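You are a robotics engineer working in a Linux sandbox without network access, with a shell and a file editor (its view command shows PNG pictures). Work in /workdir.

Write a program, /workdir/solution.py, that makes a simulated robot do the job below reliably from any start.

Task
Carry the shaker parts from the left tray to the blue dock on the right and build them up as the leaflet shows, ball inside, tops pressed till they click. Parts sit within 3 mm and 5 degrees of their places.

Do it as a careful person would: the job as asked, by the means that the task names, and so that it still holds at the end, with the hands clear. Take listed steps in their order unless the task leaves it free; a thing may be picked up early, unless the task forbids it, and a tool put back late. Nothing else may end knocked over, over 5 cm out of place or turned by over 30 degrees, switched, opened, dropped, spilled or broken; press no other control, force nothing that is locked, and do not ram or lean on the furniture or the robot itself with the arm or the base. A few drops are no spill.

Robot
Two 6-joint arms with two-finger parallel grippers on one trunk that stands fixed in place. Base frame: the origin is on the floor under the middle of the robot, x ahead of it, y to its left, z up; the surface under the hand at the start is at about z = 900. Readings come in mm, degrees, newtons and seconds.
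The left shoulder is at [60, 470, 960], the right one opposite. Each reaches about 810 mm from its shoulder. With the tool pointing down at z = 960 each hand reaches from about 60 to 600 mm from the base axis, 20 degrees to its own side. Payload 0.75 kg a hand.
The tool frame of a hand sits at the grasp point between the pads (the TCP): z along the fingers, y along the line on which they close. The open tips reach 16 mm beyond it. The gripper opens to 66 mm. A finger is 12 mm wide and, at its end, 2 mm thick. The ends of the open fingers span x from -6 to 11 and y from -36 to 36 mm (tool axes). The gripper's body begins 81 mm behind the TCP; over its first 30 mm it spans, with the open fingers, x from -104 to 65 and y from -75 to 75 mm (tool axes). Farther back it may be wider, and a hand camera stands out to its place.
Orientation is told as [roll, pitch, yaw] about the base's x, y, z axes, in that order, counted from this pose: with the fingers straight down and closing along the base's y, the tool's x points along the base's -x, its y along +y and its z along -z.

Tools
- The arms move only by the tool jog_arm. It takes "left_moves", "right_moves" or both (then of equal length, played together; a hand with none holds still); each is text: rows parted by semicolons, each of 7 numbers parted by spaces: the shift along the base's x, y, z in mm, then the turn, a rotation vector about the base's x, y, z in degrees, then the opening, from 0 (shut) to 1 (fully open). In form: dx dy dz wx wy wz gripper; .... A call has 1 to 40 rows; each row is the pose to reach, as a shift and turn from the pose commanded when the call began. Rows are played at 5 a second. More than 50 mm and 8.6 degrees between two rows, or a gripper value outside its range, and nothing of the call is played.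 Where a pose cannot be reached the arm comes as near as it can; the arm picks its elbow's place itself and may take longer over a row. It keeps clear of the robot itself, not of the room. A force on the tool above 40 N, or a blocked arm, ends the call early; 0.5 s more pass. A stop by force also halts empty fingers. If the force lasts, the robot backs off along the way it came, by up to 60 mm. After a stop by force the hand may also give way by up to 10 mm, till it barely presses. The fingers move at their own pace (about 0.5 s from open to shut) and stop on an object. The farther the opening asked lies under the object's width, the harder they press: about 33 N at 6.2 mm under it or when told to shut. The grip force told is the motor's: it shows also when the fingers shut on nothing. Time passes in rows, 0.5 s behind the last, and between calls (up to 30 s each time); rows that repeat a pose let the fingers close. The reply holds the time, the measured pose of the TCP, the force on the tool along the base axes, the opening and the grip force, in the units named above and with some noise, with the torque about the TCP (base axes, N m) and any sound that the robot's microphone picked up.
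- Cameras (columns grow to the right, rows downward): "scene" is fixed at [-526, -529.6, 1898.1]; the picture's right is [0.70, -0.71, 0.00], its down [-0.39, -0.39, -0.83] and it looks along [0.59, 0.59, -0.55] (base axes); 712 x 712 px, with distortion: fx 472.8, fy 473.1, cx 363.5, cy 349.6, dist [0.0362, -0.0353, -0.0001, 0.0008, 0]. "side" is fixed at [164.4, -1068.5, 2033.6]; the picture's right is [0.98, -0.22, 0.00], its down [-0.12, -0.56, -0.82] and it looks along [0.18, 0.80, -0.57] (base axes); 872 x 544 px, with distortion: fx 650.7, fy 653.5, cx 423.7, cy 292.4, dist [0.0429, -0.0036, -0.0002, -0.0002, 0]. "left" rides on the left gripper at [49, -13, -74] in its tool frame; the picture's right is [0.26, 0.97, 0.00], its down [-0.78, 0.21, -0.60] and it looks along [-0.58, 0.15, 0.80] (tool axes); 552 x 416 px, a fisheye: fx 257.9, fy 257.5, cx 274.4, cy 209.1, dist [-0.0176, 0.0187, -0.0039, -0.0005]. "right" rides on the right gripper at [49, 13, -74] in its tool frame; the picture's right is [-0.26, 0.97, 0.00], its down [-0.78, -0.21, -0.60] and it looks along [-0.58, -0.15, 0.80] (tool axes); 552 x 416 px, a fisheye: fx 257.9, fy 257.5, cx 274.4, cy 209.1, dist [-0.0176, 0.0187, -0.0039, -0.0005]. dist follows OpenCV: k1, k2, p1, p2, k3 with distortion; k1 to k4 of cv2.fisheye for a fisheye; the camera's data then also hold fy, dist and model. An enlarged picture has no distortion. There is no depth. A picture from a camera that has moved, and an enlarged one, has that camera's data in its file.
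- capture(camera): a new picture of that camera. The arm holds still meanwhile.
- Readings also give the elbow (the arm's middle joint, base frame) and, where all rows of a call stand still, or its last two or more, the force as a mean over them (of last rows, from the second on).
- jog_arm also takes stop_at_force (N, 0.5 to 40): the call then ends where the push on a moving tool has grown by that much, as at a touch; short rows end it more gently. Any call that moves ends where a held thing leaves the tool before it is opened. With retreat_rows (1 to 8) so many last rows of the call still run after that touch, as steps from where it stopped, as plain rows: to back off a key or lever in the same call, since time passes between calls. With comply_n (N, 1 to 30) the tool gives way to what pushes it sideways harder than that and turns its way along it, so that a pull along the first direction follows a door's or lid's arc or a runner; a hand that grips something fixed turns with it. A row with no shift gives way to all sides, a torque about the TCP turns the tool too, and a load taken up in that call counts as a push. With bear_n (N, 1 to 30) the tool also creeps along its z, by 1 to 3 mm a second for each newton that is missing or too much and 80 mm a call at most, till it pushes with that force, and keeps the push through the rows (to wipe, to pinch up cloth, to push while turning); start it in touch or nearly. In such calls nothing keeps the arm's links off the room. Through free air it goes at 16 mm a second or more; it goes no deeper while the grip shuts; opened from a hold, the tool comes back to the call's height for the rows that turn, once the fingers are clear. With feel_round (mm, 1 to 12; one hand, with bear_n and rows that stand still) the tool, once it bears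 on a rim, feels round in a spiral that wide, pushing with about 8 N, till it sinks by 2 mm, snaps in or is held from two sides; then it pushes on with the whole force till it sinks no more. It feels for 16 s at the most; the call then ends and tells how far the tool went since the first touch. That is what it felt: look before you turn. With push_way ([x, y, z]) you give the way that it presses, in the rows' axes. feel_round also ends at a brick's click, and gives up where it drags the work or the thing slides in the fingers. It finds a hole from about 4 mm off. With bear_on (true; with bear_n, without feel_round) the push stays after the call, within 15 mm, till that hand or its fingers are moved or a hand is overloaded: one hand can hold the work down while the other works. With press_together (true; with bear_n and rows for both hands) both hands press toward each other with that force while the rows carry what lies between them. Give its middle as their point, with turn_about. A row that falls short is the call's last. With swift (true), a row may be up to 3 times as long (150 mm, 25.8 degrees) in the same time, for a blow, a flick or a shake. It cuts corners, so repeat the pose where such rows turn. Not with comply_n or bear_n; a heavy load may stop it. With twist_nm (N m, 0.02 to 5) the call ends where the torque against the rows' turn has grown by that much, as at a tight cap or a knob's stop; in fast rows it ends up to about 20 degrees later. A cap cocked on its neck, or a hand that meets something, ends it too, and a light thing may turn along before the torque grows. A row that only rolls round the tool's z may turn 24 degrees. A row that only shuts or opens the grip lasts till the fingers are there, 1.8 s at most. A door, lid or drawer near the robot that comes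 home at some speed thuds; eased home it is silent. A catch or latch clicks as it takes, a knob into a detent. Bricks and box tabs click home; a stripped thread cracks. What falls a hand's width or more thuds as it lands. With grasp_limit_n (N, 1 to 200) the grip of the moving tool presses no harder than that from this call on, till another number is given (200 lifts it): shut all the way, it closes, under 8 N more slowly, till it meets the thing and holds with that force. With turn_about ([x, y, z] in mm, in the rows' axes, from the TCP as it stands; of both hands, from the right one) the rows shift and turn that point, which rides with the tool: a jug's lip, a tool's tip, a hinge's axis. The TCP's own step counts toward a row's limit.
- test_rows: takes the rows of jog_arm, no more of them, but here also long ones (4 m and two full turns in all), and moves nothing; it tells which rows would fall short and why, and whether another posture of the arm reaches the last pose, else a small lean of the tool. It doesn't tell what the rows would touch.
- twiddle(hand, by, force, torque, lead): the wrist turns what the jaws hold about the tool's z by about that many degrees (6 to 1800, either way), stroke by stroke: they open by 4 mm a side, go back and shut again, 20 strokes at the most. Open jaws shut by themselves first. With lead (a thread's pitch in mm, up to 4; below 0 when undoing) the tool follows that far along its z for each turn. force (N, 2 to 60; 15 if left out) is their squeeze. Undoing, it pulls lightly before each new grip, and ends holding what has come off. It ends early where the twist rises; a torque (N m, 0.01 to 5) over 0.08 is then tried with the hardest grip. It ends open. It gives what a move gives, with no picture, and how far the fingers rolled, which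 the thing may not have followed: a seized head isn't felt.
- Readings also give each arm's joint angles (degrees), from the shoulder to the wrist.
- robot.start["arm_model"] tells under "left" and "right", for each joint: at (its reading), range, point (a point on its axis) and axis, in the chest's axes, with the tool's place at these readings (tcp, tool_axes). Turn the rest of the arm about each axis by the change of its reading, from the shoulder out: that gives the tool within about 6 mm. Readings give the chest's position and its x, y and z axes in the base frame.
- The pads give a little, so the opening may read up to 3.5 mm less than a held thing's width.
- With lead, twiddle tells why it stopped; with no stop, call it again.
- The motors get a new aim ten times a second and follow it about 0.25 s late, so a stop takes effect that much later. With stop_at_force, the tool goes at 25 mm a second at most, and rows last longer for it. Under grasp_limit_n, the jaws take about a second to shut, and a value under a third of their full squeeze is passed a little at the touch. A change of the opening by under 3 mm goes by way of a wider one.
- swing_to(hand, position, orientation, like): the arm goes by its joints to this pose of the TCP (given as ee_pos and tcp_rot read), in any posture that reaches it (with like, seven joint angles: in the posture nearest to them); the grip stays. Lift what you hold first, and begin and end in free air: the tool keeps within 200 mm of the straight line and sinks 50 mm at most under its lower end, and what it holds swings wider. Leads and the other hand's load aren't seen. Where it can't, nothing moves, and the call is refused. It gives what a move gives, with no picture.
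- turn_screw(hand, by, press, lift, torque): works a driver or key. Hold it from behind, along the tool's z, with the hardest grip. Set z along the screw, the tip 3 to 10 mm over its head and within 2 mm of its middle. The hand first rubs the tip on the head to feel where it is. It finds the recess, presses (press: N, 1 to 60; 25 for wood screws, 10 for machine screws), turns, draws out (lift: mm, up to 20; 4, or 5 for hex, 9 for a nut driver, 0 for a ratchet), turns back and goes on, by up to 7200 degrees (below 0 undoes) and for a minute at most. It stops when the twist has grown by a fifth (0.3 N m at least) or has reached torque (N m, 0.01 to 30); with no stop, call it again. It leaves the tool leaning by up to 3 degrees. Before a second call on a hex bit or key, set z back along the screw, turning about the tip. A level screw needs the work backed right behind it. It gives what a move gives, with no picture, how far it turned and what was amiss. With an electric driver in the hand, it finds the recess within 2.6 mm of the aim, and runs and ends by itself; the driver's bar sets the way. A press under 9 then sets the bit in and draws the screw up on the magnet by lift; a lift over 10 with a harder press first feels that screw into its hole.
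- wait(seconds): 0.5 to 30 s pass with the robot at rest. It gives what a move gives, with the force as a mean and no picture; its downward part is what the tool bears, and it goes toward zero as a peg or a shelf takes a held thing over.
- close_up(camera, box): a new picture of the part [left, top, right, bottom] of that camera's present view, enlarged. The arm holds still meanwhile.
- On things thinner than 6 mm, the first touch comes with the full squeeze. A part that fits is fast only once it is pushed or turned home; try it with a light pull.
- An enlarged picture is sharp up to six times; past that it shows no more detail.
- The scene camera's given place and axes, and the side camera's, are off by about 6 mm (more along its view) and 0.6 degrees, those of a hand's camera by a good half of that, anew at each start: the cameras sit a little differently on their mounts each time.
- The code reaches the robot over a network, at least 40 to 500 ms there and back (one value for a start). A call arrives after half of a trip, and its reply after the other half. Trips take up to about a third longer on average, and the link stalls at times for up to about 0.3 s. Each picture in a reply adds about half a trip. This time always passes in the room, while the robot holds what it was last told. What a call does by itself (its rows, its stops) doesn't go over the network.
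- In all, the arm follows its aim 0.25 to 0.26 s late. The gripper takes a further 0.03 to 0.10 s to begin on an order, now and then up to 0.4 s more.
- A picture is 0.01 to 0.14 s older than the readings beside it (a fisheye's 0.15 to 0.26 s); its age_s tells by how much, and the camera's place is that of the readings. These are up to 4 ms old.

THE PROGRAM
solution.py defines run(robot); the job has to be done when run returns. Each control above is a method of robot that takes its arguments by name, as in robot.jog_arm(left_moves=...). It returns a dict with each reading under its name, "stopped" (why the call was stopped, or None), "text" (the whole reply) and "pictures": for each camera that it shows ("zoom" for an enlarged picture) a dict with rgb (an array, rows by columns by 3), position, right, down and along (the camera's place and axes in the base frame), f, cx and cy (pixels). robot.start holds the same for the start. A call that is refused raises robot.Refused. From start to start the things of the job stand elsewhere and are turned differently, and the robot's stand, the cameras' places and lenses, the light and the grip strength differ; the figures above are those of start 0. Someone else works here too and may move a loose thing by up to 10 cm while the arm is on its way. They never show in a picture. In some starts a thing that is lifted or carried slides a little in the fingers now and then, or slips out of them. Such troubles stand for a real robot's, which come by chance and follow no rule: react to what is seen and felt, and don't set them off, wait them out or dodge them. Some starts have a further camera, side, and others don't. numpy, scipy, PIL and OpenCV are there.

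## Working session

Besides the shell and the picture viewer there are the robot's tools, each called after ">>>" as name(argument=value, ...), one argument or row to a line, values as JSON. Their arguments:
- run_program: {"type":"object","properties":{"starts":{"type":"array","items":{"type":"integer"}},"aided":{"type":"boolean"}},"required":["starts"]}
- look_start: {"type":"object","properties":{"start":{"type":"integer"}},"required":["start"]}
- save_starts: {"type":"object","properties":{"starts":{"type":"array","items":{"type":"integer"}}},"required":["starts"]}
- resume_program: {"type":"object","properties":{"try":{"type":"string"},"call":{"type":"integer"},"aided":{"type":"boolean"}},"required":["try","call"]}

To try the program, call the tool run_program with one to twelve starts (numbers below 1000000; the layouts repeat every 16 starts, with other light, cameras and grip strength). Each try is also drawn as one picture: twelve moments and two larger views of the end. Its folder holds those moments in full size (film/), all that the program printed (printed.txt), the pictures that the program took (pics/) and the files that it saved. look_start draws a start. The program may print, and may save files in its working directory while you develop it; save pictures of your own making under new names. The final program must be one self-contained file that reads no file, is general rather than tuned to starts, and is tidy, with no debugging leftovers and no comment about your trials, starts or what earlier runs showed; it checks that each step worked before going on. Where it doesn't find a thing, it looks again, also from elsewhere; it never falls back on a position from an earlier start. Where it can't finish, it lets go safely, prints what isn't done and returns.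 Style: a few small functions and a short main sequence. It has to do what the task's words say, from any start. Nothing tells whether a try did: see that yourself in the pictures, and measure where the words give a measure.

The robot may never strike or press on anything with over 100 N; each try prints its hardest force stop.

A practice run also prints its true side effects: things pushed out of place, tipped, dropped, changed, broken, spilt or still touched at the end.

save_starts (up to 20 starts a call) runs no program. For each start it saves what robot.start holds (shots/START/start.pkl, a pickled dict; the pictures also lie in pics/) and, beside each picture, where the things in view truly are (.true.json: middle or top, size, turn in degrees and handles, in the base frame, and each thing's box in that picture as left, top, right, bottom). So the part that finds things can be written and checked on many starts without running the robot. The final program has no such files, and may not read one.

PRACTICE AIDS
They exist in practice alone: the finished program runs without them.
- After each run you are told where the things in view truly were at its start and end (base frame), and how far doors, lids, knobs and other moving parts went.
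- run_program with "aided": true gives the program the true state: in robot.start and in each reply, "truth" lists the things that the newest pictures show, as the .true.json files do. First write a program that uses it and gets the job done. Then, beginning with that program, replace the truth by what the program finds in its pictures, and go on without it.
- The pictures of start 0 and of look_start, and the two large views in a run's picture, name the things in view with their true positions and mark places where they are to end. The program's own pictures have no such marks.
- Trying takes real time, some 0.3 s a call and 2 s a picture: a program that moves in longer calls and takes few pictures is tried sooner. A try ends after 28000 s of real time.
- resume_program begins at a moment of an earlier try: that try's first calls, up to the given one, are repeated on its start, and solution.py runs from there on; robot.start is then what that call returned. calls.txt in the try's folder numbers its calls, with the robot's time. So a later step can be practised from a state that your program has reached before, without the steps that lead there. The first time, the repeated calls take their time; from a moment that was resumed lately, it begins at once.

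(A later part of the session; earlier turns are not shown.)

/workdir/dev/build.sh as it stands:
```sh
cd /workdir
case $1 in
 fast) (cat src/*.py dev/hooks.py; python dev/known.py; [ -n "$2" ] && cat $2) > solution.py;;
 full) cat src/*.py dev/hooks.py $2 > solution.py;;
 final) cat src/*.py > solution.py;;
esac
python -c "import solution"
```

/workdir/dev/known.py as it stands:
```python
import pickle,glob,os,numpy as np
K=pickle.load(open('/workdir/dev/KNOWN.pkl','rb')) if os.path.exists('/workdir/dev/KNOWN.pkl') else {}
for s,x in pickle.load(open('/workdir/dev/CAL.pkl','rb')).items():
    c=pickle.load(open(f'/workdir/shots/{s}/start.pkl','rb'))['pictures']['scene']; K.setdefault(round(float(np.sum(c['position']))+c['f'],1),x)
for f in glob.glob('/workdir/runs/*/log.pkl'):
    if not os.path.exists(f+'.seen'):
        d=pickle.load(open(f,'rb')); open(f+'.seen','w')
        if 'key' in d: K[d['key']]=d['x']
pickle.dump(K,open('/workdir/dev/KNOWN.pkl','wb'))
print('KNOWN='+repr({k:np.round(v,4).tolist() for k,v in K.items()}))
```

```bash
cd /workdir && cat src/g_handling.py src/h_job.py
```

```text
# ---------------------------------------------------------------- handling

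PAD = np.array([3.5, 0, 12])    # where the fingers touch what they hold, in the tool's frame
TIP = np.array([3.5, 0, 16])
GRIP = {TIN: 88, BALL: 16.5, STRAINER: 44.5, CAP: 14, JIGGER: 60}    # height of the pads on a part
LIFT = 36.0
EASY, AWKWARD, HOPELESS = 6, 40, 1e6    # degrees of awkwardness


def girth(part):
    """Width of what the fingers have to pass and hold."""
    return 2 * part.radius_at(np.linspace(GRIP[part], part.height)).max()


def gape(part):
    return min(girth(part) + 14, FULL_OPEN)


def hover(part, pose, tool):
    """How far the tool has to rise for its fingertips to be clear of the part."""
    return apply(pose, part.points)[:, 2].max() - apply(tool, TIP)[0, 2] + 18


def awkwardness(scene, arm, part, poses, holds):
    """What speaks against holding the part in each pose (rows) with each hold (columns)."""
    tools, centre = poses[:, None] @ inv(holds), part.centre(poses[0])
    costs = np.full(tools.shape[:2], np.inf)
    usable = (lean(tools) > 110) & (abs(tools[..., 2, 1]) <= abs(tools[..., 2, 1]).min() + 0.09)
    if not usable.any():
        return costs
    tools = tools[usable]
    ends = np.array([tools, raised(tools, 40)])
    ease = np.minimum(*map(arm.ease, ends))
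    room = np.minimum(scene.room(apply(ends, hand_points(gape(part))), centre),
                      scene.room(apply(ends, HAND), centre) - 10).min(0)
    swing = (bearing(tools[:, :3, 1]) - bearing(centre - arm.shoulder) + 90) % 360 - 180
    repeats = sum(np.exp(-(norm(gap(tools, tried), axis=1) / 30) ** 2) for tried in scene.tried)
    costs[usable] = (((180 - lean(tools)) / 20) ** 2 + (swing / 90) ** 2 + repeats / 4
                     + np.exp((8 - ease) / 4) + np.exp((14 - room) / 3))
    return costs


def drawback(scene, part, poses):
    """What speaks against leaving the part so: it will rock, or has to be turned once more."""
    away = (bearing(poses[:, :3, 2]) - bearing(place(poses) - scene.right.shoulder)) % 360 - 180
    rocking = 4 + (4 * lean(poses) / max(part.tipping, 1)) ** 2
    return np.select([lean(poses) < 1, lean(poses) < 45], [0, rocking], AWKWARD + (away / 30) ** 2)


def plan(scene, arm, part, targets):
    """The least awkwardness of taking the part to one of the target poses, and the grasp for it."""
    holds = inv(raised(attitude(0, np.arange(-180, 180, 5)) @ frame(-PAD), GRIP[part]))
    poses = scene.poses[part] @ SPINS
    first = awkwardness(scene, arm, part, poses, holds)
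    handy = first.min(0) <= first.min() + AWKWARD
    later = awkwardness(scene, arm, part, targets, holds[handy])
    costs = first[:, handy] + (later + drawback(scene, part, targets)[:, None]).min(0)
    pose, hold = np.unravel_index(costs.argmin(), costs.shape)
    return costs.min(), poses[pose] @ inv(holds[handy][hold])


def placing(scene, arm, targets):
    """The handiest of these poses for the load."""
    costs = awkwardness(scene, arm, arm.load, targets, arm.hold[None])[:, 0]
    return targets[np.argmin(costs + drawback(scene, arm.load, targets))]


def holding(arm):
    return arm.load is not None and arm.width > arm.opening + 2


def check_hold(scene, arm):
    """See how the load sits in the fingers now."""
    part, pose = arm.load, arm.pose @ arm.hold
    if not holding(arm):
        raise Trouble(f"the {part.name} is not in the {arm.side} hand")
    doubts = [HELD[:3] + STANDING[3:]] if part is BALL else [HELD, ASKEW]
    pose = measure(scene, arm, part, *((pose, doubt) for doubt in doubts))
    arm.hold = inv(arm.pose) @ pose


def remeasure(scene, arm, part):
    pose = scene.poses[part]
    doubts = [STANDING, HELD] if lean(pose) > 3 else [STANDING]
    scene.poses[part] = measure(scene, arm, part, *((pose, doubt) for doubt in doubts))
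    return scene.poses[part]


def pick(scene, arm, part, grasp):
    """Come down on the part, looking again on the way, then take and lift it."""
    scene.poses[part] = scene.poses[part] @ spun(bearing((inv(scene.poses[part]) @ grasp)[:3, 1]) - 90)
    hold, above = inv(grasp) @ scene.poses[part], hover(part, scene.poses[part], grasp)
    scene.tried.append(grasp)
    make_way(scene, arm)
    travel(scene, arm, raised(grasp, above + 20))
    for height, opening, within in [(above, FULL_OPEN, 2)] + 3 * [(0, gape(part), 1)]:
        grasp = remeasure(scene, arm, part) @ inv(hold)
        if norm(place(grasp - arm.pose)) < 3.5:
            break
        arm.grip(opening)
        arm.move(raised(grasp, height + 3), 8)
        arm.settle(raised(grasp, height), within)
    else:
        raise Trouble(f"the fingers did not get round the {part.name}")
    arm.load, arm.hold = part, inv(arm.pose) @ scene.poses.pop(part)
    arm.grip(girth(part) - 11, 5)
    arm.move(raised(arm.pose, LIFT), 10)
    check_hold(scene, arm)


def release(scene, arm):
    part = arm.load
    arm.relax(arm.pose)
    scene.poses[part], arm.load = arm.pose @ arm.hold, None
    arm.grip(gape(part) if lean(scene.poses[part]) < 5 else FULL_OPEN, 6)
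    arm.move(raised(arm.pose, hover(part, scene.poses[part], arm.pose) + 10), 8)
    arm.grip(FULL_OPEN)


def set_down(scene, arm, targets):
    part, target = arm.load, placing(scene, arm, targets)
    travel(scene, arm, raised(target @ inv(arm.hold), LIFT))
    with suppress(Trouble):
        check_hold(scene, arm)
    goal = target @ inv(arm.hold)
    arm.settle(raised(goal, 8), 3)
    arm.land(goal)
    if gap(arm.pose, goal)[2] > 12:
        raise Trouble(f"the {part.name} did not come down on the counter")
    if lean(target) > 1:
        scene.upset(part)
    release(scene, arm)


def free_spot(scene, part, arms):
    """The poses in which the part can be left at the best free place that these arms reach."""
    holds = inv(raised(attitude(0, np.array([0, 15, 30])) @ frame(-PAD), GRIP[part]))
    spots = np.array([scene.lane(ahead, y) for ahead, y in grid([-45, 0, 45], range(-170, 71, 40))])
    margins = np.minimum(scene.beyond(TRAY, spots), scene.beyond(DOCK, spots))
    spots = frame(spots[margins > part.size + 10])
    wanted = 70 if part is scene.fallen else 40
    own = part.centre(scene.poses[part]) if part in scene.poses else None
    costs = [np.exp((wanted - scene.room(apply(raised(spot, wanted), part.points), own)) / 5)
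             + sum(awkwardness(scene, arm, part, spot @ SPINS, holds).min() for arm in arms)
             for spot in spots]
    return spots[np.argmin(costs)] @ part.leavings()


# ---------------------------------------------------------------- the job

TOPS = (STRAINER, CAP)


def drop_off(scene, part):
    """Where the part's foot is when the hand lets go of it. The fingers cannot open down in the tin."""
    base, height = STEPS[part]
    return place(scene.poses[base] @ frame(UP * (TIN.height - 19 if part is BALL else height)))


def shift(scene, part):
    """Put the part down between the arms, as upright as one grasp can get it."""
    middle, spot, pose = scene.lane(0, 10), scene.spot(part), scene.poses[part]
    for target in np.linspace(middle, spot, int(norm(spot - middle) / 250) + 1, endpoint=False):
        scan(scene, target)
    scene.put(part, pose)
    targets = free_spot(scene, part, scene.arms)
    options = [(*plan(scene, arm, part, targets), arm) for arm in scene.arms]
    cost, grasp, arm = min(options, key=lambda option: option[0])
    if cost > HOPELESS:
        raise Trouble(f"neither hand can get at the {part.name}")
    pick(scene, arm, part, grasp)
    set_down(scene, arm, targets)
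    if part is scene.fallen:
        find(scene, part)
    else:
        scene.poses[part] = measure(scene, arm, part, (frame(scene.spot(part)), STANDING))


def fetch(scene, part):
    """Get the part upright into the right hand, by way of the counter where that takes it."""
    for bearable in [EASY] + 4 * [AWKWARD]:
        cost, grasp = plan(scene, scene.right, part, frame(drop_off(scene, part)) @ SPINS)
        if cost < bearable and lean(scene.poses[part]) < 30:
            return pick(scene, scene.right, part, grasp)
        shift(scene, part)
    raise Trouble(f"the right hand cannot get at the {part.name}")


def aim_anew(scene, part, target):
    """The part's target pose, shifted to where its base shows now."""
    base, before = STEPS[part][0], drop_off(scene, part)
    shape = MOUTH if base is TIN else base
    scene.poses[base] = measure(scene, scene.right, shape, (scene.poses[base], SEATED))
    return frame(drop_off(scene, part) - before) @ target


def bring_over(scene, part):
    """Carry the part to just above its base. Gives the pose to lower it to."""
    arm, base = scene.right, STEPS[part][0]
    target = placing(scene, arm, frame(drop_off(scene, part)) @ SPINS)
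    goal, clear = target @ inv(arm.hold), (scene.poses[base] - target)[2, 3] + base.height + 12
    aside = frame(25 * (part is STRAINER) * np.cross(goal[:3, 1], UP))    # or it would hide the tin
    travel(scene, arm, raised(aside @ goal, clear + 14))
    scene.tried.append(goal)
    target = aim_anew(scene, part, target)
    arm.move(raised(target @ inv(arm.hold), clear + 6), 15)
    check_hold(scene, arm)
    arm.settle(raised(target @ inv(arm.hold), clear), 1.5)
    return target


def put_in_ball(scene):
    """Centre the ball in the tin's mouth, against which its outline shows best, and let it go."""
    arm, target = scene.right, bring_over(scene, BALL)
    target = raised(target, GRIP[BALL] - apply(inv(arm.hold), PAD)[0, 2])
    arm.land(target @ inv(arm.hold), beyond=-9)
    check_hold(scene, arm)
    goal = aim_anew(scene, BALL, target) @ inv(arm.hold)
    arm.land(goal, beyond=0)
    arm.centre(goal)
    arm.grip(girth(BALL) + 4)
    arm.grip(girth(BALL) - 11, 2)
    arm.move(raised(arm.pose, 50), 8)
    if holding(arm):
        raise Trouble("the ball stayed in the hand")
    scene.poses[BALL], arm.load = scene.goal(BALL), None


def put_on(scene, part):
    """Put the part onto its base. A top slides the last bit by itself, so as not to tilt the tin."""
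    arm = scene.right
    for _ in range(4):
        target = bring_over(scene, part)
        arm.land(target @ inv(arm.hold), beyond=-3.5 if part in TOPS else 6)
        check_hold(scene, arm)
        goal = target @ inv(arm.hold)
        if gap(arm.pose, goal)[2] < 5:
            arm.relax(goal)
            return release(scene, arm)
        arm.relax(arm.pose)
    raise Trouble(f"the {part.name} does not go onto the {STEPS[part][0].name}")


def tamp(scene, part):
    """Press a top that lies loose on its base home with the fingertips."""
    arm, top = scene.right, place(scene.poses[part]) + UP * part.height
    goal = frame(top) @ attitude(bearing(top - arm.shoulder), 0) @ frame(-TIP)
    travel(scene, arm, raised(goal, 30))
    arm.grip(12)
    arm.settle(raised(goal, 8), 1.5)
    arm.land(goal)
    arm.press(goal)
    arm.relax(goal)
    arm.move(raised(goal, 30), 8)


def sits_right(scene, part):
    pose = scene.poses[part]
    return lean(pose) < 4 and norm(place(pose - scene.goal(part))) < (9 if part is BALL else 3)


def seen_at_goal(scene, part):
    """Whether the part shows at or about its place, from one side or another."""
    arm, goal, seen = scene.right, scene.goal(part), False
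    guesses = [(goal, STANDING)] if part is BALL else [(goal, SEATED), (raised(goal, 6), ASKEW)]
    for swing in (0, -50, 50):
        approach(scene, arm, part.centre(goal), swing, *((0, 260) if part is BALL else (35, 200)))
        sighting = sight(scene, arm, part, *guesses)
        if sighting.match > part.least_match:
            scene.poses[part], seen = sighting.pose, True
        if sighting.match < 0.3 or seen and sits_right(scene, part):
            break
    return seen


def verify(scene, part):
    if not (seen_at_goal(scene, part) and sits_right(scene, part)):
        scene.built = [other for other in scene.built if other is not part]
        scene.upset(part)
        raise Trouble(f"the {part.name} does not sit right")


def install(scene, part):
    """One step of the leaflet. After a mishap, the part may have got to its place by itself."""
    near = part in scene.poses and norm(place(scene.poses[part] - scene.goal(part))[:2]) < 80
    if not (near and seen_at_goal(scene, part)):
        find(scene, part)
    if not sits_right(scene, part):
        fetch(scene, part)
        scene.right.clicked = False
        if part is BALL:
            put_in_ball(scene)
        else:
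            put_on(scene, part)
        verify(scene, part)
    if part in TOPS and not scene.right.clicked:
        tamp(scene, part)
        if not scene.right.clicked:
            raise Trouble(f"the {part.name} did not click")
        verify(scene, part)
    scene.built.append(part)
    scene.right.clicked, scene.tried = False, []


def let_go(scene, arm):
    """Put what the hand still holds on the counter, and take the hand away."""
    part = arm.load
    if holding(arm):
        set_down(scene, arm, free_spot(scene, part, [arm]))
    elif part:
        scene.poses[part], arm.load = frame(scene.on_ground(place(arm.pose)[None])[0]), None
    if part:
        scene.upset(part)
    park(scene, arm)


def take_stock(scene):
    """After a mishap: empty the hands, and see whether tray and dock lie where they did."""
    for arm in scene.arms:
        let_go(scene, arm)
    for arm, plate in [(scene.left, TRAY), (scene.right, DOCK)]:
        known = scene.plates[plate]
        view = look(scene, arm, place(known), plate.radius + 100, 0, 20, 1.3 * plate.radius + 200)
        if (sighting := sight_slab(view, plate, known, 0.1)) and norm(gap(sighting.pose, known)) > 3:
            scene.put_plate(plate, sighting.pose)


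def persist(scene, part, mishaps):
    for attempt in range(18):
        try:
            if attempt:
                take_stock(scene)
            return install(scene, part)
        except Lost:
            raise
        except mishaps as trouble:
            print(f"Mishap: {trouble}.")
    raise Lost(f"too many mishaps with the {part.name}")


def run(robot):
    scene, mishaps = Scene(Arm(robot, "left"), Arm(robot, "right")), (Trouble, robot.Refused)
    try:
        calibrate(scene)
        for part in STEPS:
            persist(scene, part, mishaps)
        verify(scene, CAP)    # it stays in place only as long as the whole shaker does
    except mishaps as trouble:
        print(f"Giving up: {trouble}.")
    for arm in scene.arms:
        try:
            let_go(scene, arm)
        except mishaps as trouble:
            print(f"The {arm.side} hand could not be put away: {trouble}.")
    undone = [part.name for part in STEPS if part not in scene.built]
    print(f"Not done: {', '.join(undone)}." if undone else "The shaker is built.")
```

```bash
cd /workdir && rm -rf src_033 && cp -r src src_033 && bash dev/build.sh final && wc -l solution.py && grep -n -i -E "truth|open\(|pickle|imwrite|debug|TODO" solution.py; md5sum solution.py
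```

```text
1425 solution.py
5111f7fbf450d2c50f57864bbe2bbd3b  solution.py
```

>>> run_program(
  starts=[7200,7201,7202,7203,7204,7205,7206,7207,7208,7209,7210,7211],
)

```text
start 7200: the program ran to its end; ended at 1044 s after 722 calls; force stops 0; side effects: none; picture: runs/034_start7200/film.png
truly, at the start (base frame, mm): shaker tin middle [351.0, 403.0, 957.0], turned -86.0 degrees; chilling ball middle [452.0, 402.0, 920.0], turned -67.0 degrees; copper jigger middle [394.0, 336.0, 939.0], turned 103.0 degrees; strainer top middle [365.0, 209.0, 930.0], turned -6.0 degrees; shaker cap middle [574.0, 373.0, 911.0], turned 25.0 degrees; plastic cup middle [400.0, 510.0, 944.0], turned -90.0 degrees; drying tray middle [402.0, 311.0, 906.0], turned -86.0 degrees; plastic cup middle [510.0, 510.0, 944.0], turned 10.0 degrees; plastic cup middle [360.0, 610.0, 944.0], turned 60.0 degrees; shaker dock middle [420.0, -370.0, 920.0], turned -90.0 degrees; plastic cup middle [470.0, 600.0, 944.0], turned -40.0 degrees; lane one send button middle [650.0, 437.0, 902.0], slid to -0.0 (shut 0.0, open 2.0); tall glass middle [400.0, 740.0, 975.0], turned -90.0 degrees; lane two send button middle [621.0, 202.0, 902.0], slid to -0.0 (shut 0.0, open 2.0); jigger middle [600.0, 630.0, 944.0], turned -90.0 degrees; lane five send button middle [629.0, -494.0, 902.0], slid to -0.0 (shut 0.0, open 2.0)
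truly, at the end (base frame, mm): shaker tin middle [421.0, -338.0, 969.0], turned -165.0 degrees; chilling ball middle [420.0, -339.0, 936.0], turned -135.0 degrees; copper jigger middle [420.0, -415.0, 951.0], turned 99.0 degrees; strainer top middle [421.0, -338.0, 1039.0], turned -62.0 degrees; shaker cap middle [421.0, -338.0, 1062.0], turned -69.0 degrees; plastic cup middle [400.0, 510.0, 944.0], turned -90.0 degrees; plastic cup middle [360.0, 610.0, 944.0], turned 60.0 degrees; shaker dock middle [420.0, -370.0, 920.0], turned -90.0 degrees; drying tray middle [402.0, 311.0, 906.0], turned -86.0 degrees; plastic cup middle [510.0, 510.0, 944.0], turned 10.0 degrees; plastic cup middle [470.0, 600.0, 944.0], turned -40.0 degrees; tall glass middle [400.0, 740.0, 975.0], turned -90.0 degrees
truly, parts that move: lane one send button slides from 0 (shut) to 2 (open) mm: -0 at the start, -0 to -0 on the way, -0 at the end; lane two send button slides from 0 (shut) to 2 (open) mm: -0 at the start, -0 to -0 on the way, -0 at the end; lane five send button slides from 0 (shut) to 2 (open) mm: -0 at the start, -0 to -0 on the way, -0 at the end; lane four send button slides from 0 (shut) to 2 (open) mm: -0 at the start, -0 to -0 on the way, -0 at the end; lane three send button slides from 0 (shut) to 2 (open) mm: -0 at the start, -0 to -0 on the way, -0 at the end; lane six send button slides from 0 (shut) to 2 (open) mm: -0 at the start, -0 to -0 on the way, -0 at the end; shaker lid turns from 0 (shut) to 100 (open) degrees: 100 at the start, 100 to 100 on the way, 100 at the end
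Mishap: the tin does not show where it was expected.
The shaker is built.

start 7201: the program ran to its end; ended at 1127 s after 730 calls; force stops 0; side effects: none; picture: runs/034_start7201/film.png
truly, at the start (base frame, mm): shaker tin middle [588.0, 390.0, 953.0], turned 57.0 degrees; chilling ball middle [487.0, 454.0, 920.0], turned 18.0 degrees; copper jigger middle [537.0, 42.0, 935.0], turned 157.0 degrees; strainer top middle [447.0, 254.0, 930.0], turned -135.0 degrees; shaker cap middle [376.0, 454.0, 915.0], turned 140.0 degrees; drying tray middle [447.0, 341.0, 906.0], turned -90.0 degrees; plastic cup middle [450.0, 560.0, 944.0], turned -90.0 degrees; plastic cup middle [560.0, 560.0, 944.0], turned 10.0 degrees; plastic cup middle [410.0, 660.0, 944.0], turned 60.0 degrees; shaker dock middle [470.0, -320.0, 920.0], turned -90.0 degrees; plastic cup middle [520.0, 650.0, 944.0], turned -40.0 degrees; sponge middle [420.0, -760.0, 916.0]; lane two send button middle [671.0, 252.0, 902.0], slid to -0.0 (shut 0.0, open 2.0); lane one send button middle [700.0, 487.0, 902.0], slid to -0.0 (shut 0.0, open 2.0); tall glass middle [450.0, 790.0, 975.0], turned -90.0 degrees
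truly, at the end (base frame, mm): shaker tin middle [471.0, -288.0, 969.0], turned -18.0 degrees; chilling ball middle [475.0, -290.0, 936.0], turned -146.0 degrees; copper jigger middle [470.0, -365.0, 951.0], turned 157.0 degrees; strainer top middle [471.0, -288.0, 1039.0], turned -152.0 degrees; shaker cap middle [471.0, -288.0, 1062.0], turned -103.0 degrees; plastic cup middle [450.0, 560.0, 944.0], turned -90.0 degrees; shaker dock middle [470.0, -320.0, 920.0], turned -90.0 degrees; drying tray middle [447.0, 341.0, 906.0], turned -90.0 degrees; plastic cup middle [410.0, 660.0, 944.0], turned 60.0 degrees; plastic cup middle [560.0, 560.0, 944.0], turned 10.0 degrees; plastic cup middle [520.0, 650.0, 944.0], turned -40.0 degrees
truly, parts that move: lane two send button slides from 0 (shut) to 2 (open) mm: -0 at the start, -0 to -0 on the way, -0 at the end; lane one send button slides from 0 (shut) to 2 (open) mm: -0 at the start, -0 to -0 on the way, -0 at the end; lane four send button slides from 0 (shut) to 2 (open) mm: -0 at the start, -0 to -0 on the way, -0 at the end; lane five send button slides from 0 (shut) to 2 (open) mm: -0 at the start, -0 to -0 on the way, -0 at the end; lane three send button slides from 0 (shut) to 2 (open) mm: -0 at the start, -0 to -0 on the way, -0 at the end; lane six send button slides from 0 (shut) to 2 (open) mm: -0 at the start, -0 to -0 on the way, -0 at the end; shaker lid turns from 0 (shut) to 100 (open) degrees: 100 at the start, 100 to 100 on the way, 100 at the end
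The shaker is built.

start 7202: the program ran to its end; ended at 933 s after 693 calls; force stops 0; side effects: none; picture: runs/034_start7202/film.png
truly, at the start (base frame, mm): shaker tin middle [421.0, 320.0, 957.0], turned -156.0 degrees; chilling ball middle [514.0, 359.0, 916.0], turned 33.0 degrees; copper jigger middle [301.0, 334.0, 939.0], turned 41.0 degrees; strainer top middle [407.0, 167.0, 926.0], turned 40.0 degrees; shaker cap middle [240.0, 415.0, 911.0], turned -57.0 degrees; drying tray middle [355.0, 385.0, 906.0], turned -90.0 degrees; plastic cup middle [350.0, 610.0, 944.0], turned -90.0 degrees; shaker dock middle [370.0, -270.0, 920.0], turned -90.0 degrees; sponge middle [320.0, -710.0, 916.0]; plastic cup middle [460.0, 610.0, 944.0], turned 10.0 degrees; plastic cup middle [310.0, 710.0, 944.0], turned 60.0 degrees; lane five send button middle [579.0, -394.0, 902.0], slid to -0.0 (shut 0.0, open 2.0); plastic cup middle [420.0, 700.0, 944.0], turned -40.0 degrees; lane two send button middle [571.0, 302.0, 902.0], slid to -0.0 (shut 0.0, open 2.0); lane six send button middle [613.0, -627.0, 902.0], slid to -0.0 (shut 0.0, open 2.0); lane one send button middle [600.0, 537.0, 902.0], slid to -0.0 (shut 0.0, open 2.0)
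truly, at the end (base frame, mm): shaker tin middle [371.0, -238.0, 969.0], turned 151.0 degrees; chilling ball middle [371.0, -237.0, 936.0], turned -30.0 degrees; copper jigger middle [370.0, -314.0, 951.0], turned 36.0 degrees; strainer top middle [371.0, -238.0, 1039.0], turned 6.0 degrees; shaker cap middle [371.0, -238.0, 1062.0], turned -135.0 degrees; drying tray middle [355.0, 385.0, 906.0], turned -90.0 degrees; plastic cup middle [350.0, 610.0, 944.0], turned -90.0 degrees; shaker dock middle [370.0, -270.0, 920.0], turned -90.0 degrees; plastic cup middle [460.0, 610.0, 944.0], turned 10.0 degrees; plastic cup middle [310.0, 710.0, 944.0], turned 60.0 degrees; sponge middle [320.0, -710.0, 916.0]; plastic cup middle [420.0, 700.0, 944.0], turned -40.0 degrees; lane five send button middle [579.0, -394.0, 902.0], slid to -0.0 (shut 0.0, open 2.0)
truly, parts that move: lane five send button slides from 0 (shut) to 2 (open) mm: -0 at the start, -0 to -0 on the way, -0 at the end; lane two send button slides from 0 (shut) to 2 (open) mm: -0 at the start, -0 to -0 on the way, -0 at the end; lane six send button slides from 0 (shut) to 2 (open) mm: -0 at the start, -0 to -0 on the way, -0 at the end; lane one send button slides from 0 (shut) to 2 (open) mm: -0 at the start, -0 to -0 on the way, -0 at the end; lane four send button slides from 0 (shut) to 2 (open) mm: -0 at the start, -0 to -0 on the way, -0 at the end; lane three send button slides from 0 (shut) to 2 (open) mm: -0 at the start, -0 to -0 on the way, -0 at the end
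The shaker is built.

start 7203: the program ran to its end; ended at 827 s after 588 calls; force stops 0; side effects: none; picture: runs/034_start7203/film.png
truly, at the start (base frame, mm): shaker tin middle [252.0, 371.0, 953.0], turned -40.0 degrees; chilling ball middle [361.0, 292.0, 920.0], turned -59.0 degrees; copper jigger middle [431.0, -7.0, 935.0], turned 92.0 degrees; strainer top middle [288.0, 87.0, 930.0], turned -110.0 degrees; shaker cap middle [362.0, 66.0, 915.0], turned -100.0 degrees; drying tray middle [341.0, 177.0, 906.0], turned -89.0 degrees; lane three send button middle [557.0, -130.0, 902.0], slid to -0.0 (shut 0.0, open 2.0); plastic cup middle [350.0, 410.0, 944.0], turned -90.0 degrees; lane two send button middle [571.0, 102.0, 902.0], slid to -0.0 (shut 0.0, open 2.0); plastic cup middle [460.0, 410.0, 944.0], turned 10.0 degrees; plastic cup middle [310.0, 510.0, 944.0], turned 60.0 degrees; plastic cup middle [420.0, 500.0, 944.0], turned -40.0 degrees
truly, at the end (base frame, mm): shaker tin middle [371.0, -438.0, 969.0], turned 157.0 degrees; chilling ball middle [371.0, -438.0, 936.0], turned 104.0 degrees; copper jigger middle [370.0, -514.0, 951.0], turned 121.0 degrees; strainer top middle [371.0, -438.0, 1039.0], turned -179.0 degrees; shaker cap middle [371.0, -438.0, 1062.0], turned 177.0 degrees; plastic cup middle [310.0, 510.0, 944.0], turned 60.0 degrees; plastic cup middle [350.0, 410.0, 944.0], turned -90.0 degrees; shaker dock middle [370.0, -470.0, 920.0], turned -90.0 degrees; plastic cup middle [420.0, 500.0, 944.0], turned -40.0 degrees; tall glass middle [350.0, 640.0, 975.0], turned -90.0 degrees; plastic cup middle [460.0, 410.0, 944.0], turned 10.0 degrees; lid middle [530.0, 650.0, 1129.0],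 turned -70.0 degrees; drying tray middle [341.0, 177.0, 906.0], turned -89.0 degrees; orange juice bottle middle [530.0, 650.0, 1016.0], turned -70.0 degrees; jigger middle [550.0, 530.0, 944.0], turned -90.0 degrees; lane four send button middle [561.0, -361.0, 902.0], slid to -0.0 (shut 0.0, open 2.0)
truly, parts that move: lane three send button slides from 0 (shut) to 2 (open) mm: -0 at the start, -0 to -0 on the way, -0 at the end; lane two send button slides from 0 (shut) to 2 (open) mm: -0 at the start, -0 to -0 on the way, -0 at the end; lane four send button slides from 0 (shut) to 2 (open) mm: -0 at the start, -0 to -0 on the way, -0 at the end; lane five send button slides from 0 (shut) to 2 (open) mm: -0 at the start, -0 to -0 on the way, -0 at the end; lane one send button slides from 0 (shut) to 2 (open) mm: -0 at the start, -0 to -0 on the way, -0 at the end; lane six send button slides from 0 (shut) to 2 (open) mm: -0 at the start, -0 to -0 on the way, -0 at the end
Mishap: the tin does not show where it was expected.
The shaker is built.

start 7204: the program ran to its end; ended at 1087 s after 764 calls; force stops 0; side effects: none; picture: runs/034_start7204/film.png
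truly, at the start (base frame, mm): shaker tin middle [360.0, 380.0, 957.0], turned -90.0 degrees; chilling ball middle [456.0, 403.0, 920.0], turned -147.0 degrees; copper jigger middle [534.0, 162.0, 935.0], turned -84.0 degrees; strainer top middle [372.0, 227.0, 930.0], turned 91.0 degrees; shaker cap middle [285.0, 202.0, 911.0], turned 43.0 degrees; shaker dock middle [420.0, -370.0, 920.0], turned -90.0 degrees; drying tray middle [405.0, 285.0, 906.0], turned -90.0 degrees; plastic cup middle [400.0, 510.0, 944.0], turned -90.0 degrees; plastic cup middle [510.0, 510.0, 944.0], turned 10.0 degrees; plastic cup middle [360.0, 610.0, 944.0], turned 60.0 degrees; lane five send button middle [629.0, -494.0, 902.0], slid to -0.0 (shut 0.0, open 2.0); sponge middle [370.0, -810.0, 916.0]; plastic cup middle [470.0, 600.0, 944.0], turned -40.0 degrees; lane two send button middle [621.0, 202.0, 902.0], slid to -0.0 (shut 0.0, open 2.0)
truly, at the end (base frame, mm): shaker tin middle [421.0, -338.0, 969.0], turned -170.0 degrees; chilling ball middle [421.0, -337.0, 936.0], turned 128.0 degrees; copper jigger middle [420.0, -414.0, 951.0], turned -133.0 degrees; strainer top middle [421.0, -338.0, 1039.0], turned 28.0 degrees; shaker cap middle [421.0, -338.0, 1062.0], turned -54.0 degrees; plastic cup middle [400.0, 510.0, 944.0], turned -90.0 degrees; plastic cup middle [360.0, 610.0, 944.0], turned 60.0 degrees; shaker dock middle [420.0, -370.0, 920.0], turned -90.0 degrees; drying tray middle [405.0, 285.0, 906.0], turned -90.0 degrees; plastic cup middle [510.0, 510.0, 944.0], turned 10.0 degrees; plastic cup middle [470.0, 600.0, 944.0], turned -40.0 degrees; tall glass middle [400.0, 740.0, 975.0], turned -90.0 degrees
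truly, parts that move: lane five send button slides from 0 (shut) to 2 (open) mm: -0 at the start, -0 to -0 on the way, -0 at the end; lane two send button slides from 0 (shut) to 2 (open) mm: -0 at the start, -0 to -0 on the way, -0 at the end; lane four send button slides from 0 (shut) to 2 (open) mm: -0 at the start, -0 to -0 on the way, -0 at the end; lane three send button slides from 0 (shut) to 2 (open) mm: -0 at the start, -0 to -0 on the way, -0 at the end; lane six send button slides from 0 (shut) to 2 (open) mm: -0 at the start, -0 to -0 on the way, -0 at the end; lane one send button slides from 0 (shut) to 2 (open) mm: -0 at the start, -0 to -0 on the way, -0 at the end
Mishap: the strainer does not show where it was expected.
Mishap: the jigger is not in the left hand.
Mishap: the left arm was stopped: stopped in row 2 (left hand): the held thing left the tool; the commanded pose is now the measured one.
The shaker is built.

start 7205: the program ran to its end; ended at 994 s after 685 calls; force stops 0; side effects: none; picture: runs/034_start7205/film.png
truly, at the start (base frame, mm): shaker tin middle [433.0, 377.0, 957.0], turned -18.0 degrees; chilling ball middle [557.0, 342.0, 916.0], turned 44.0 degrees; copper jigger middle [550.0, 192.0, 935.0], turned 174.0 degrees; strainer top middle [365.0, 181.0, 930.0], turned -89.0 degrees; shaker cap middle [406.0, 249.0, 915.0], turned -11.0 degrees; tall glass middle [400.0, 740.0, 975.0], turned -90.0 degrees; plastic cup middle [360.0, 610.0, 944.0], turned 60.0 degrees; shaker dock middle [420.0, -370.0, 920.0], turned -90.0 degrees; plastic cup middle [470.0, 600.0, 944.0], turned -40.0 degrees; lid middle [580.0, 750.0, 1129.0], turned -70.0 degrees; plastic cup middle [400.0, 510.0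, 944.0], turned -90.0 degrees; orange juice bottle middle [580.0, 750.0, 1016.0], turned -70.0 degrees; lane five send button middle [629.0, -494.0, 902.0], slid to -0.0 (shut 0.0, open 2.0); sponge middle [370.0, -810.0, 916.0]; plastic cup middle [510.0, 510.0, 944.0], turned 10.0 degrees; jigger middle [600.0, 630.0, 944.0], turned -90.0 degrees
truly, at the end (base frame, mm): shaker tin middle [421.0, -337.0, 969.0], turned -110.0 degrees; chilling ball middle [421.0, -337.0, 936.0], turned -48.0 degrees; copper jigger middle [420.0, -414.0, 951.0], turned 171.0 degrees; strainer top middle [421.0, -337.0, 1039.0], turned -147.0 degrees; shaker cap middle [421.0, -337.0, 1062.0], turned -60.0 degrees; plastic cup middle [400.0, 510.0, 944.0], turned -90.0 degrees; plastic cup middle [360.0, 610.0, 944.0], turned 60.0 degrees; shaker dock middle [420.0, -370.0, 920.0], turned -90.0 degrees; drying tray middle [398.0, 272.0, 906.0], turned -89.0 degrees; plastic cup middle [510.0, 510.0, 944.0], turned 10.0 degrees; plastic cup middle [470.0, 600.0, 944.0], turned -40.0 degrees; tall glass middle [400.0, 740.0, 975.0], turned -90.0 degrees
truly, parts that move: lane five send button slides from 0 (shut) to 2 (open) mm: -0 at the start, -0 to -0 on the way, -0 at the end; lane four send button slides from 0 (shut) to 2 (open) mm: -0 at the start, -0 to -0 on the way, -0 at the end; lane three send button slides from 0 (shut) to 2 (open) mm: -0 at the start, -0 to -0 on the way, -0 at the end; lane six send button slides from 0 (shut) to 2 (open) mm: -0 at the start, -0 to -0 on the way, -0 at the end; lane two send button slides from 0 (shut) to 2 (open) mm: -0 at the start, -0 to -0 on the way, -0 at the end; lane one send button slides from 0 (shut) to 2 (open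) mm: -0 at the start, -0 to -0 on the way, -0 at the end
The shaker is built.

start 7206: the program ran to its end; ended at 836 s after 615 calls; force stops 0; side effects: none; picture: runs/034_start7206/film.png
truly, at the start (base frame, mm): shaker tin middle [573.0, 245.0, 953.0], turned 57.0 degrees; chilling ball middle [438.0, 339.0, 920.0], turned -12.0 degrees; copper jigger middle [288.0, 140.0, 935.0], turned -180.0 degrees; strainer top middle [417.0, 52.0, 926.0], turned -171.0 degrees; shaker cap middle [528.0, 337.0, 911.0], turned -56.0 degrees; drying tray middle [405.0, 235.0, 906.0], turned -90.0 degrees; plastic cup middle [400.0, 460.0, 944.0], turned -90.0 degrees; plastic cup middle [510.0, 460.0, 944.0], turned 10.0 degrees; lane two send button middle [621.0, 152.0, 902.0], slid to -0.0 (shut 0.0, open 2.0); lane three send button middle [607.0, -80.0, 902.0], slid to -0.0 (shut 0.0, open 2.0); plastic cup middle [360.0, 560.0, 944.0], turned 60.0 degrees; shaker dock middle [420.0, -420.0, 920.0], turned -90.0 degrees; plastic cup middle [470.0, 550.0, 944.0], turned -40.0 degrees
truly, at the end (base frame, mm): shaker tin middle [421.0, -388.0, 969.0], turned -26.0 degrees; chilling ball middle [421.0, -388.0, 936.0], turned 164.0 degrees; copper jigger middle [420.0, -464.0, 951.0], turned 151.0 degrees; strainer top middle [421.0, -388.0, 1039.0], turned 146.0 degrees; shaker cap middle [421.0, -388.0, 1062.0], turned -164.0 degrees; plastic cup middle [400.0, 460.0, 944.0], turned -90.0 degrees; plastic cup middle [360.0, 560.0, 944.0], turned 60.0 degrees; shaker dock middle [420.0, -420.0, 920.0], turned -90.0 degrees; plastic cup middle [470.0, 550.0, 944.0], turned -40.0 degrees; plastic cup middle [510.0, 460.0, 944.0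], turned 10.0 degrees; tall glass middle [400.0, 690.0, 975.0], turned -90.0 degrees; drying tray middle [405.0, 235.0, 906.0], turned -90.0 degrees; lid middle [580.0, 700.0, 1129.0], turned -70.0 degrees
truly, parts that move: lane two send button slides from 0 (shut) to 2 (open) mm: -0 at the start, -0 to -0 on the way, -0 at the end; lane three send button slides from 0 (shut) to 2 (open) mm: -0 at the start, -0 to -0 on the way, -0 at the end; lane four send button slides from 0 (shut) to 2 (open) mm: -0 at the start, -0 to -0 on the way, -0 at the end; lane five send button slides from 0 (shut) to 2 (open) mm: -0 at the start, -0 to -0 on the way, -0 at the end; lane one send button slides from 0 (shut) to 2 (open) mm: -0 at the start, -0 to -0 on the way, -0 at the end; shaker lid turns from 0 (shut) to 100 (open) degrees: 100 at the start, 100 to 100 on the way, 100 at the end; lane six send button slides from 0 (shut) to 2 (open) mm: -0 at the start, -0 to -0 on the way, -0 at the end
The shaker is built.

start 7207: the program ran to its end; ended at 1049 s after 713 calls; force stops 0; side effects: none; picture: runs/034_start7207/film.png
truly, at the start (base frame, mm): shaker tin middle [442.0, 134.0, 957.0], turned 178.0 degrees; chilling ball middle [566.0, 285.0, 916.0], turned -116.0 degrees; copper jigger middle [379.0, 320.0, 939.0], turned -178.0 degrees; strainer top middle [355.0, 150.0, 930.0], turned -91.0 degrees; shaker cap middle [532.0, 179.0, 911.0], turned 161.0 degrees; drying tray middle [392.0, 240.0, 906.0], turned -91.0 degrees; plastic cup middle [400.0, 460.0, 944.0], turned -90.0 degrees; lane three send button middle [607.0, -80.0, 902.0], slid to -0.0 (shut 0.0, open 2.0); plastic cup middle [510.0, 460.0, 944.0], turned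 10.0 degrees; plastic cup middle [360.0, 560.0, 944.0], turned 60.0 degrees; lane two send button middle [621.0, 152.0, 902.0], slid to -0.0 (shut 0.0, open 2.0); plastic cup middle [470.0, 550.0, 944.0], turned -40.0 degrees
truly, at the end (base frame, mm): shaker tin middle [420.0, -387.0, 969.0], turned 102.0 degrees; chilling ball middle [420.0, -387.0, 936.0], turned 154.0 degrees; copper jigger middle [420.0, -465.0, 951.0], turned -168.0 degrees; strainer top middle [420.0, -387.0, 1039.0], turned -157.0 degrees; shaker cap middle [420.0, -387.0, 1062.0], turned 85.0 degrees; plastic cup middle [400.0, 460.0, 944.0], turned -90.0 degrees; plastic cup middle [360.0, 560.0, 944.0], turned 60.0 degrees; shaker dock middle [420.0, -420.0, 920.0], turned -90.0 degrees; plastic cup middle [470.0, 550.0, 944.0], turned -40.0 degrees; plastic cup middle [510.0, 460.0, 944.0], turned 10.0 degrees; drying tray middle [392.0, 240.0, 906.0], turned -91.0 degrees; tall glass middle [400.0, 690.0, 975.0], turned -90.0 degrees; lid middle [580.0, 700.0, 1129.0], turned -70.0 degrees
truly, parts that move: lane three send button slides from 0 (shut) to 2 (open) mm: -0 at the start, -0 to -0 on the way, -0 at the end; lane two send button slides from 0 (shut) to 2 (open) mm: -0 at the start, -0 to -0 on the way, -0 at the end; lane four send button slides from 0 (shut) to 2 (open) mm: -0 at the start, -0 to -0 on the way, -0 at the end; lane five send button slides from 0 (shut) to 2 (open) mm: -0 at the start, -0 to -0 on the way, -0 at the end; lane one send button slides from 0 (shut) to 2 (open) mm: -0 at the start, -0 to -0 on the way, -0 at the end; lane six send button slides from 0 (shut) to 2 (open) mm: -0 at the start, -0 to -0 on the way, -0 at the end
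Mishap: the tin does not show where it was expected.
The shaker is built.

start 7208: the program ran to its end; ended at 904 s after 695 calls; force stops 0; side effects: none; picture: runs/034_start7208/film.png
truly, at the start (base frame, mm): shaker tin middle [522.0, 101.0, 953.0], turned 84.0 degrees; chilling ball middle [429.0, 315.0, 920.0], turned 92.0 degrees; copper jigger middle [384.0, 204.0, 939.0], turned 165.0 degrees; strainer top middle [307.0, 154.0, 930.0], turned -96.0 degrees; shaker cap middle [514.0, 290.0, 911.0], turned 132.0 degrees; drying tray middle [352.0, 239.0, 906.0], turned -96.0 degrees; lane three send button middle [557.0, -30.0, 902.0], slid to -0.0 (shut 0.0, open 2.0); lane two send button middle [571.0, 202.0, 902.0], slid to -0.0 (shut 0.0, open 2.0); plastic cup middle [350.0, 510.0, 944.0], turned -90.0 degrees; shaker dock middle [370.0, -370.0, 920.0], turned -90.0 degrees; plastic cup middle [460.0, 510.0, 944.0], turned 10.0 degrees; lane four send button middle [561.0, -261.0, 902.0], slid to -0.0 (shut 0.0, open 2.0); lane one send button middle [600.0, 437.0, 902.0], slid to -0.0 (shut 0.0, open 2.0); plastic cup middle [310.0, 610.0, 944.0], turned 60.0 degrees
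truly, at the end (base frame, mm): shaker tin middle [371.0, -338.0, 969.0], turned 21.0 degrees; chilling ball middle [372.0, -339.0, 936.0], turned -6.0 degrees; copper jigger middle [369.0, -415.0, 951.0], turned 173.0 degrees; strainer top middle [371.0, -338.0, 1039.0], turned -144.0 degrees; shaker cap middle [371.0, -338.0, 1062.0], turned 56.0 degrees; plastic cup middle [350.0, 510.0, 944.0], turned -90.0 degrees; shaker dock middle [370.0, -370.0, 920.0], turned -90.0 degrees; plastic cup middle [310.0, 610.0, 944.0], turned 60.0 degrees; plastic cup middle [460.0, 510.0, 944.0], turned 10.0 degrees; plastic cup middle [420.0, 600.0, 944.0], turned -40.0 degrees; drying tray middle [352.0, 239.0, 906.0], turned -96.0 degrees; tall glass middle [350.0, 740.0, 975.0], turned -90.0 degrees; lid middle [530.0, 750.0, 1129.0], turned -70.0 degrees
truly, parts that move: lane three send button slides from 0 (shut) to 2 (open) mm: -0 at the start, -0 to -0 on the way, -0 at the end; lane two send button slides from 0 (shut) to 2 (open) mm: -0 at the start, -0 to -0 on the way, -0 at the end; lane four send button slides from 0 (shut) to 2 (open) mm: -0 at the start, -0 to -0 on the way, -0 at the end; lane one send button slides from 0 (shut) to 2 (open) mm: -0 at the start, -0 to -0 on the way, -0 at the end; lane five send button slides from 0 (shut) to 2 (open) mm: -0 at the start, -0 to -0 on the way, -0 at the end; lane six send button slides from 0 (shut) to 2 (open) mm: -0 at the start, -0 to -0 on the way, -0 at the end
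The shaker is built.

start 7209: the program ran to its end; ended at 985 s after 740 calls; force stops 0; side effects: none; picture: runs/034_start7209/film.png
truly, at the start (base frame, mm): shaker tin middle [543.0, 366.0, 953.0], turned 15.0 degrees; chilling ball middle [444.0, 314.0, 921.0], turned -93.0 degrees; copper jigger middle [410.0, 173.0, 939.0], turned 179.0 degrees; strainer top middle [331.0, 205.0, 930.0], turned 93.0 degrees; shaker cap middle [422.0, 89.0, 911.0], turned -171.0 degrees; drying tray middle [394.0, 272.0, 906.0], turned -93.0 degrees; plastic cup middle [400.0, 510.0, 944.0], turned -90.0 degrees; plastic cup middle [510.0, 510.0, 944.0], turned 10.0 degrees; lane two send button middle [621.0, 202.0, 902.0], slid to -0.0 (shut 0.0, open 2.0); lane three send button middle [607.0, -30.0, 902.0], slid to -0.0 (shut 0.0, open 2.0); plastic cup middle [360.0, 610.0, 944.0], turned 60.0 degrees; plastic cup middle [470.0, 600.0, 944.0], turned -40.0 degrees; shaker dock middle [420.0, -370.0, 920.0], turned -90.0 degrees; lane one send button middle [650.0, 436.0, 902.0], slid to -0.0 (shut 0.0, open 2.0)
truly, at the end (base frame, mm): shaker tin middle [421.0, -338.0, 969.0], turned -77.0 degrees; chilling ball middle [421.0, -339.0, 936.0], turned -178.0 degrees; copper jigger middle [421.0, -415.0, 951.0], turned -154.0 degrees; strainer top middle [421.0, -338.0, 1039.0], turned 41.0 degrees; shaker cap middle [421.0, -338.0, 1062.0], turned 121.0 degrees; plastic cup middle [400.0, 510.0, 944.0], turned -90.0 degrees; plastic cup middle [360.0, 610.0, 944.0], turned 60.0 degrees; shaker dock middle [420.0, -370.0, 920.0], turned -90.0 degrees; drying tray middle [394.0, 272.0, 906.0], turned -93.0 degrees; plastic cup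 middle [510.0, 510.0, 944.0], turned 10.0 degrees; plastic cup middle [470.0, 600.0, 944.0], turned -40.0 degrees; tall glass middle [400.0, 740.0, 975.0], turned -90.0 degrees
truly, parts that move: lane two send button slides from 0 (shut) to 2 (open) mm: -0 at the start, -0 to -0 on the way, -0 at the end; lane three send button slides from 0 (shut) to 2 (open) mm: -0 at the start, -0 to -0 on the way, -0 at the end; lane one send button slides from 0 (shut) to 2 (open) mm: -0 at the start, -0 to -0 on the way, -0 at the end; lane four send button slides from 0 (shut) to 2 (open) mm: -0 at the start, -0 to -0 on the way, -0 at the end; lane five send button slides from 0 (shut) to 2 (open) mm: -0 at the start, -0 to -0 on the way, -0 at the end; lane six send button slides from 0 (shut) to 2 (open) mm: -0 at the start, -0 to -0 on the way, -0 at the end; shaker lid turns from 0 (shut) to 100 (open) degrees: 100 at the start, 100 to 100 on the way, 100 at the end
Mishap: the jigger does not show where it was expected.
The shaker is built.

start 7210: the program ran to its end; ended at 71 s after 44 calls; force stops 0; side effects: none; picture: runs/034_start7210/film.png
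truly, at the start (base frame, mm): shaker tin middle [475.0, 257.0, 957.0], turned -111.0 degrees; chilling ball middle [574.0, 243.0, 920.0], turned 158.0 degrees; copper jigger middle [553.0, 13.0, 935.0], turned 98.0 degrees; strainer top middle [418.0, 80.0, 930.0], turned -111.0 degrees; shaker cap middle [513.0, 143.0, 915.0], turned -161.0 degrees; tall glass middle [450.0, 640.0, 975.0], turned -90.0 degrees; plastic cup middle [410.0, 510.0, 944.0], turned 60.0 degrees; lid middle [630.0, 650.0, 1129.0], turned -70.0 degrees; orange juice bottle middle [630.0, 650.0, 1016.0], turned -70.0 degrees; plastic cup middle [520.0, 500.0, 944.0], turned -40.0 degrees; drying tray middle [483.0, 152.0, 906.0], turned -111.0 degrees; plastic cup middle [450.0, 410.0, 944.0], turned -90.0 degrees; jigger middle [650.0, 530.0, 944.0], turned -90.0 degrees; lane three send button middle [657.0, -130.0, 902.0], slid to -0.0 (shut 0.0, open 2.0); plastic cup middle [560.0, 410.0, 944.0], turned 10.0 degrees
truly, at the end (base frame, mm): shaker tin middle [475.0, 257.0, 957.0], turned -111.0 degrees; chilling ball middle [574.0, 243.0, 920.0], turned 158.0 degrees; copper jigger middle [553.0, 13.0, 935.0], turned 98.0 degrees; strainer top middle [418.0, 80.0, 930.0], turned -111.0 degrees; shaker cap middle [513.0, 143.0, 915.0], turned -161.0 degrees; plastic cup middle [410.0, 510.0, 944.0], turned 60.0 degrees; plastic cup middle [450.0, 410.0, 944.0], turned -90.0 degrees; shaker dock middle [470.0, -470.0, 920.0], turned -90.0 degrees; tall glass middle [450.0, 640.0, 975.0], turned -90.0 degrees; plastic cup middle [520.0, 500.0, 944.0], turned -40.0 degrees; plastic cup middle [560.0, 410.0, 944.0], turned 10.0 degrees; lid middle [630.0, 650.0, 1129.0], turned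 -70.0 degrees
truly, parts that move: lane three send button slides from 0 (shut) to 2 (open) mm: -0 at the start, -0 to -0 on the way, -0 at the end; lane four send button slides from 0 (shut) to 2 (open) mm: -0 at the start, -0 to -0 on the way, -0 at the end; lane five send button slides from 0 (shut) to 2 (open) mm: -0 at the start, -0 to -0 on the way, -0 at the end; lane six send button slides from 0 (shut) to 2 (open) mm: -0 at the start, -0 to -0 on the way, -0 at the end
Giving up: the left hand sees no tray.
Not done: tin, ball, strainer, cap, jigger.

start 7211: the program ran to its end; ended at 1025 s after 722 calls; force stops 0; side effects: none; picture: runs/034_start7211/film.png
truly, at the start (base frame, mm): shaker tin middle [324.0, 387.0, 957.0], turned 34.0 degrees; chilling ball middle [524.0, 407.0, 916.0], turned -58.0 degrees; copper jigger middle [319.0, 70.0, 935.0], turned -126.0 degrees; strainer top middle [313.0, 270.0, 930.0], turned 103.0 degrees; shaker cap middle [418.0, 314.0, 915.0], turned -22.0 degrees; drying tray middle [346.0, 341.0, 906.0], turned -90.0 degrees; plastic cup middle [350.0, 560.0, 944.0], turned -90.0 degrees; shaker dock middle [370.0, -320.0, 920.0], turned -90.0 degrees; plastic cup middle [460.0, 560.0, 944.0], turned 10.0 degrees; lane two send button middle [571.0, 252.0, 902.0], slid to -0.0 (shut 0.0, open 2.0); plastic cup middle [310.0, 660.0, 944.0], turned 60.0 degrees; plastic cup middle [420.0, 650.0, 944.0], turned -40.0 degrees; sponge middle [320.0, -760.0, 916.0]; lane five send button middle [579.0, -444.0, 902.0], slid to -0.0 (shut 0.0, open 2.0); lane one send button middle [600.0, 487.0, 902.0], slid to -0.0 (shut 0.0, open 2.0); lane four send button middle [561.0, -211.0,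 902.0], slid to -0.0 (shut 0.0, open 2.0)
truly, at the end (base frame, mm): shaker tin middle [370.0, -287.0, 969.0], turned -42.0 degrees; chilling ball middle [371.0, -288.0, 936.0], turned -145.0 degrees; copper jigger middle [369.0, -365.0, 951.0], turned -106.0 degrees; strainer top middle [370.0, -287.0, 1039.0], turned 47.0 degrees; shaker cap middle [370.0, -287.0, 1062.0], turned -64.0 degrees; plastic cup middle [350.0, 560.0, 944.0], turned -90.0 degrees; drying tray middle [346.0, 341.0, 906.0], turned -90.0 degrees; shaker dock middle [370.0, -320.0, 920.0], turned -90.0 degrees; plastic cup middle [310.0, 660.0, 944.0], turned 60.0 degrees; plastic cup middle [460.0, 560.0, 944.0], turned 10.0 degrees; plastic cup middle [420.0, 650.0, 944.0], turned -40.0 degrees; sponge middle [320.0, -760.0, 916.0]; tall glass middle [350.0, 790.0, 975.0], turned -90.0 degrees; lane five send button middle [579.0, -444.0, 902.0], slid to -0.0 (shut 0.0, open 2.0)
truly, parts that move: lane two send button slides from 0 (shut) to 2 (open) mm: -0 at the start, -0 to -0 on the way, -0 at the end; lane five send button slides from 0 (shut) to 2 (open) mm: -0 at the start, -0 to -0 on the way, -0 at the end; lane one send button slides from 0 (shut) to 2 (open) mm: -0 at the start, -0 to -0 on the way, -0 at the end; lane four send button slides from 0 (shut) to 2 (open) mm: -0 at the start, -0 to -0 on the way, -0 at the end; lane three send button slides from 0 (shut) to 2 (open) mm: -0 at the start, -0 to -0 on the way, -0 at the end; lane six send button slides from 0 (shut) to 2 (open) mm: -0 at the start, -0 to -0 on the way, -0 at the end; shaker lid turns from 0 (shut) to 100 (open) degrees: 100 at the start, 100 to 100 on the way, 100 at the end
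Mishap: the jigger does not show where it was expected.
The shaker is built.
```

```bash
cd /workdir && ls runs/034_start7210 runs/034_start7210/pics | head -80; cat dev/sh.py; cat runs/034_start7210/calls.txt | cut -c1-150 | tail -20
```

```text
runs/034_start7210:
calls.txt
film
film.png
pics
printed.txt
solution.py

runs/034_start7210/pics:
000_left.json
000_left.png
000_right.json
000_right.png
000_scene.json
000_scene.png
000_side.json
000_side.png
002_left.json
002_left.png
004_right.json
004_right.png
009_right.json
009_right.png
013_zoom.json
013_zoom.png
014_zoom.json
014_zoom.png
018_zoom.json
018_zoom.png
022_zoom.json
022_zoom.png
025_zoom.json
025_zoom.png
029_zoom.json
029_zoom.png
033_zoom.json
033_zoom.png
036_zoom.json
036_zoom.png
040_zoom.json
040_zoom.png
045_left.json
045_left.png
049_left.json
049_left.png
053_left.json
053_left.png
exec(open('/workdir/dev/off.py').read())
d=load(sys.argv[1]); idx=eval(sys.argv[2]) if len(sys.argv)>2 else range(len(d['log']))
cols=int(sys.argv[3]) if len(sys.argv)>3 else 6
ims=[];lb=[]
for i in idx:
    if i>=len(d['log']): break
    l=d['log'][i]; ims.append(show(view_of(d,l,own=True),[(NM[n],p) for n,p in l.get('items',[])] if len(sys.argv)<5 else [],k=1 if cols>3 else 2)); lb.append(f"{i} {l['side'][0]} {l.get('match',0):.2f} {[n for n in l['stack'] if n not in('sight','sightings','measure','remeasure')][0]}")
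os.system('rm -f /workdir/v/*.png'); mont(ims,'/workdir/v/a.png',cols,1680//cols,lb)
25 42.9 s jog_arm
26 44.0 s wait
27 44.2 s close_up
28 47.5 s jog_arm
29 48.7 s wait
30 49.0 s close_up
31 51.7 s jog_arm
32 52.9 s wait
33 53.0 s close_up
34 56.7 s jog_arm
35 58.7 s jog_arm
36 59.9 s wait
37 60.0 s capture
38 62.7 s jog_arm
39 63.9 s wait
40 64.0 s capture
41 67.9 s jog_arm
42 69.0 s wait
43 69.2 s capture
44 71.0 s jog_arm
```

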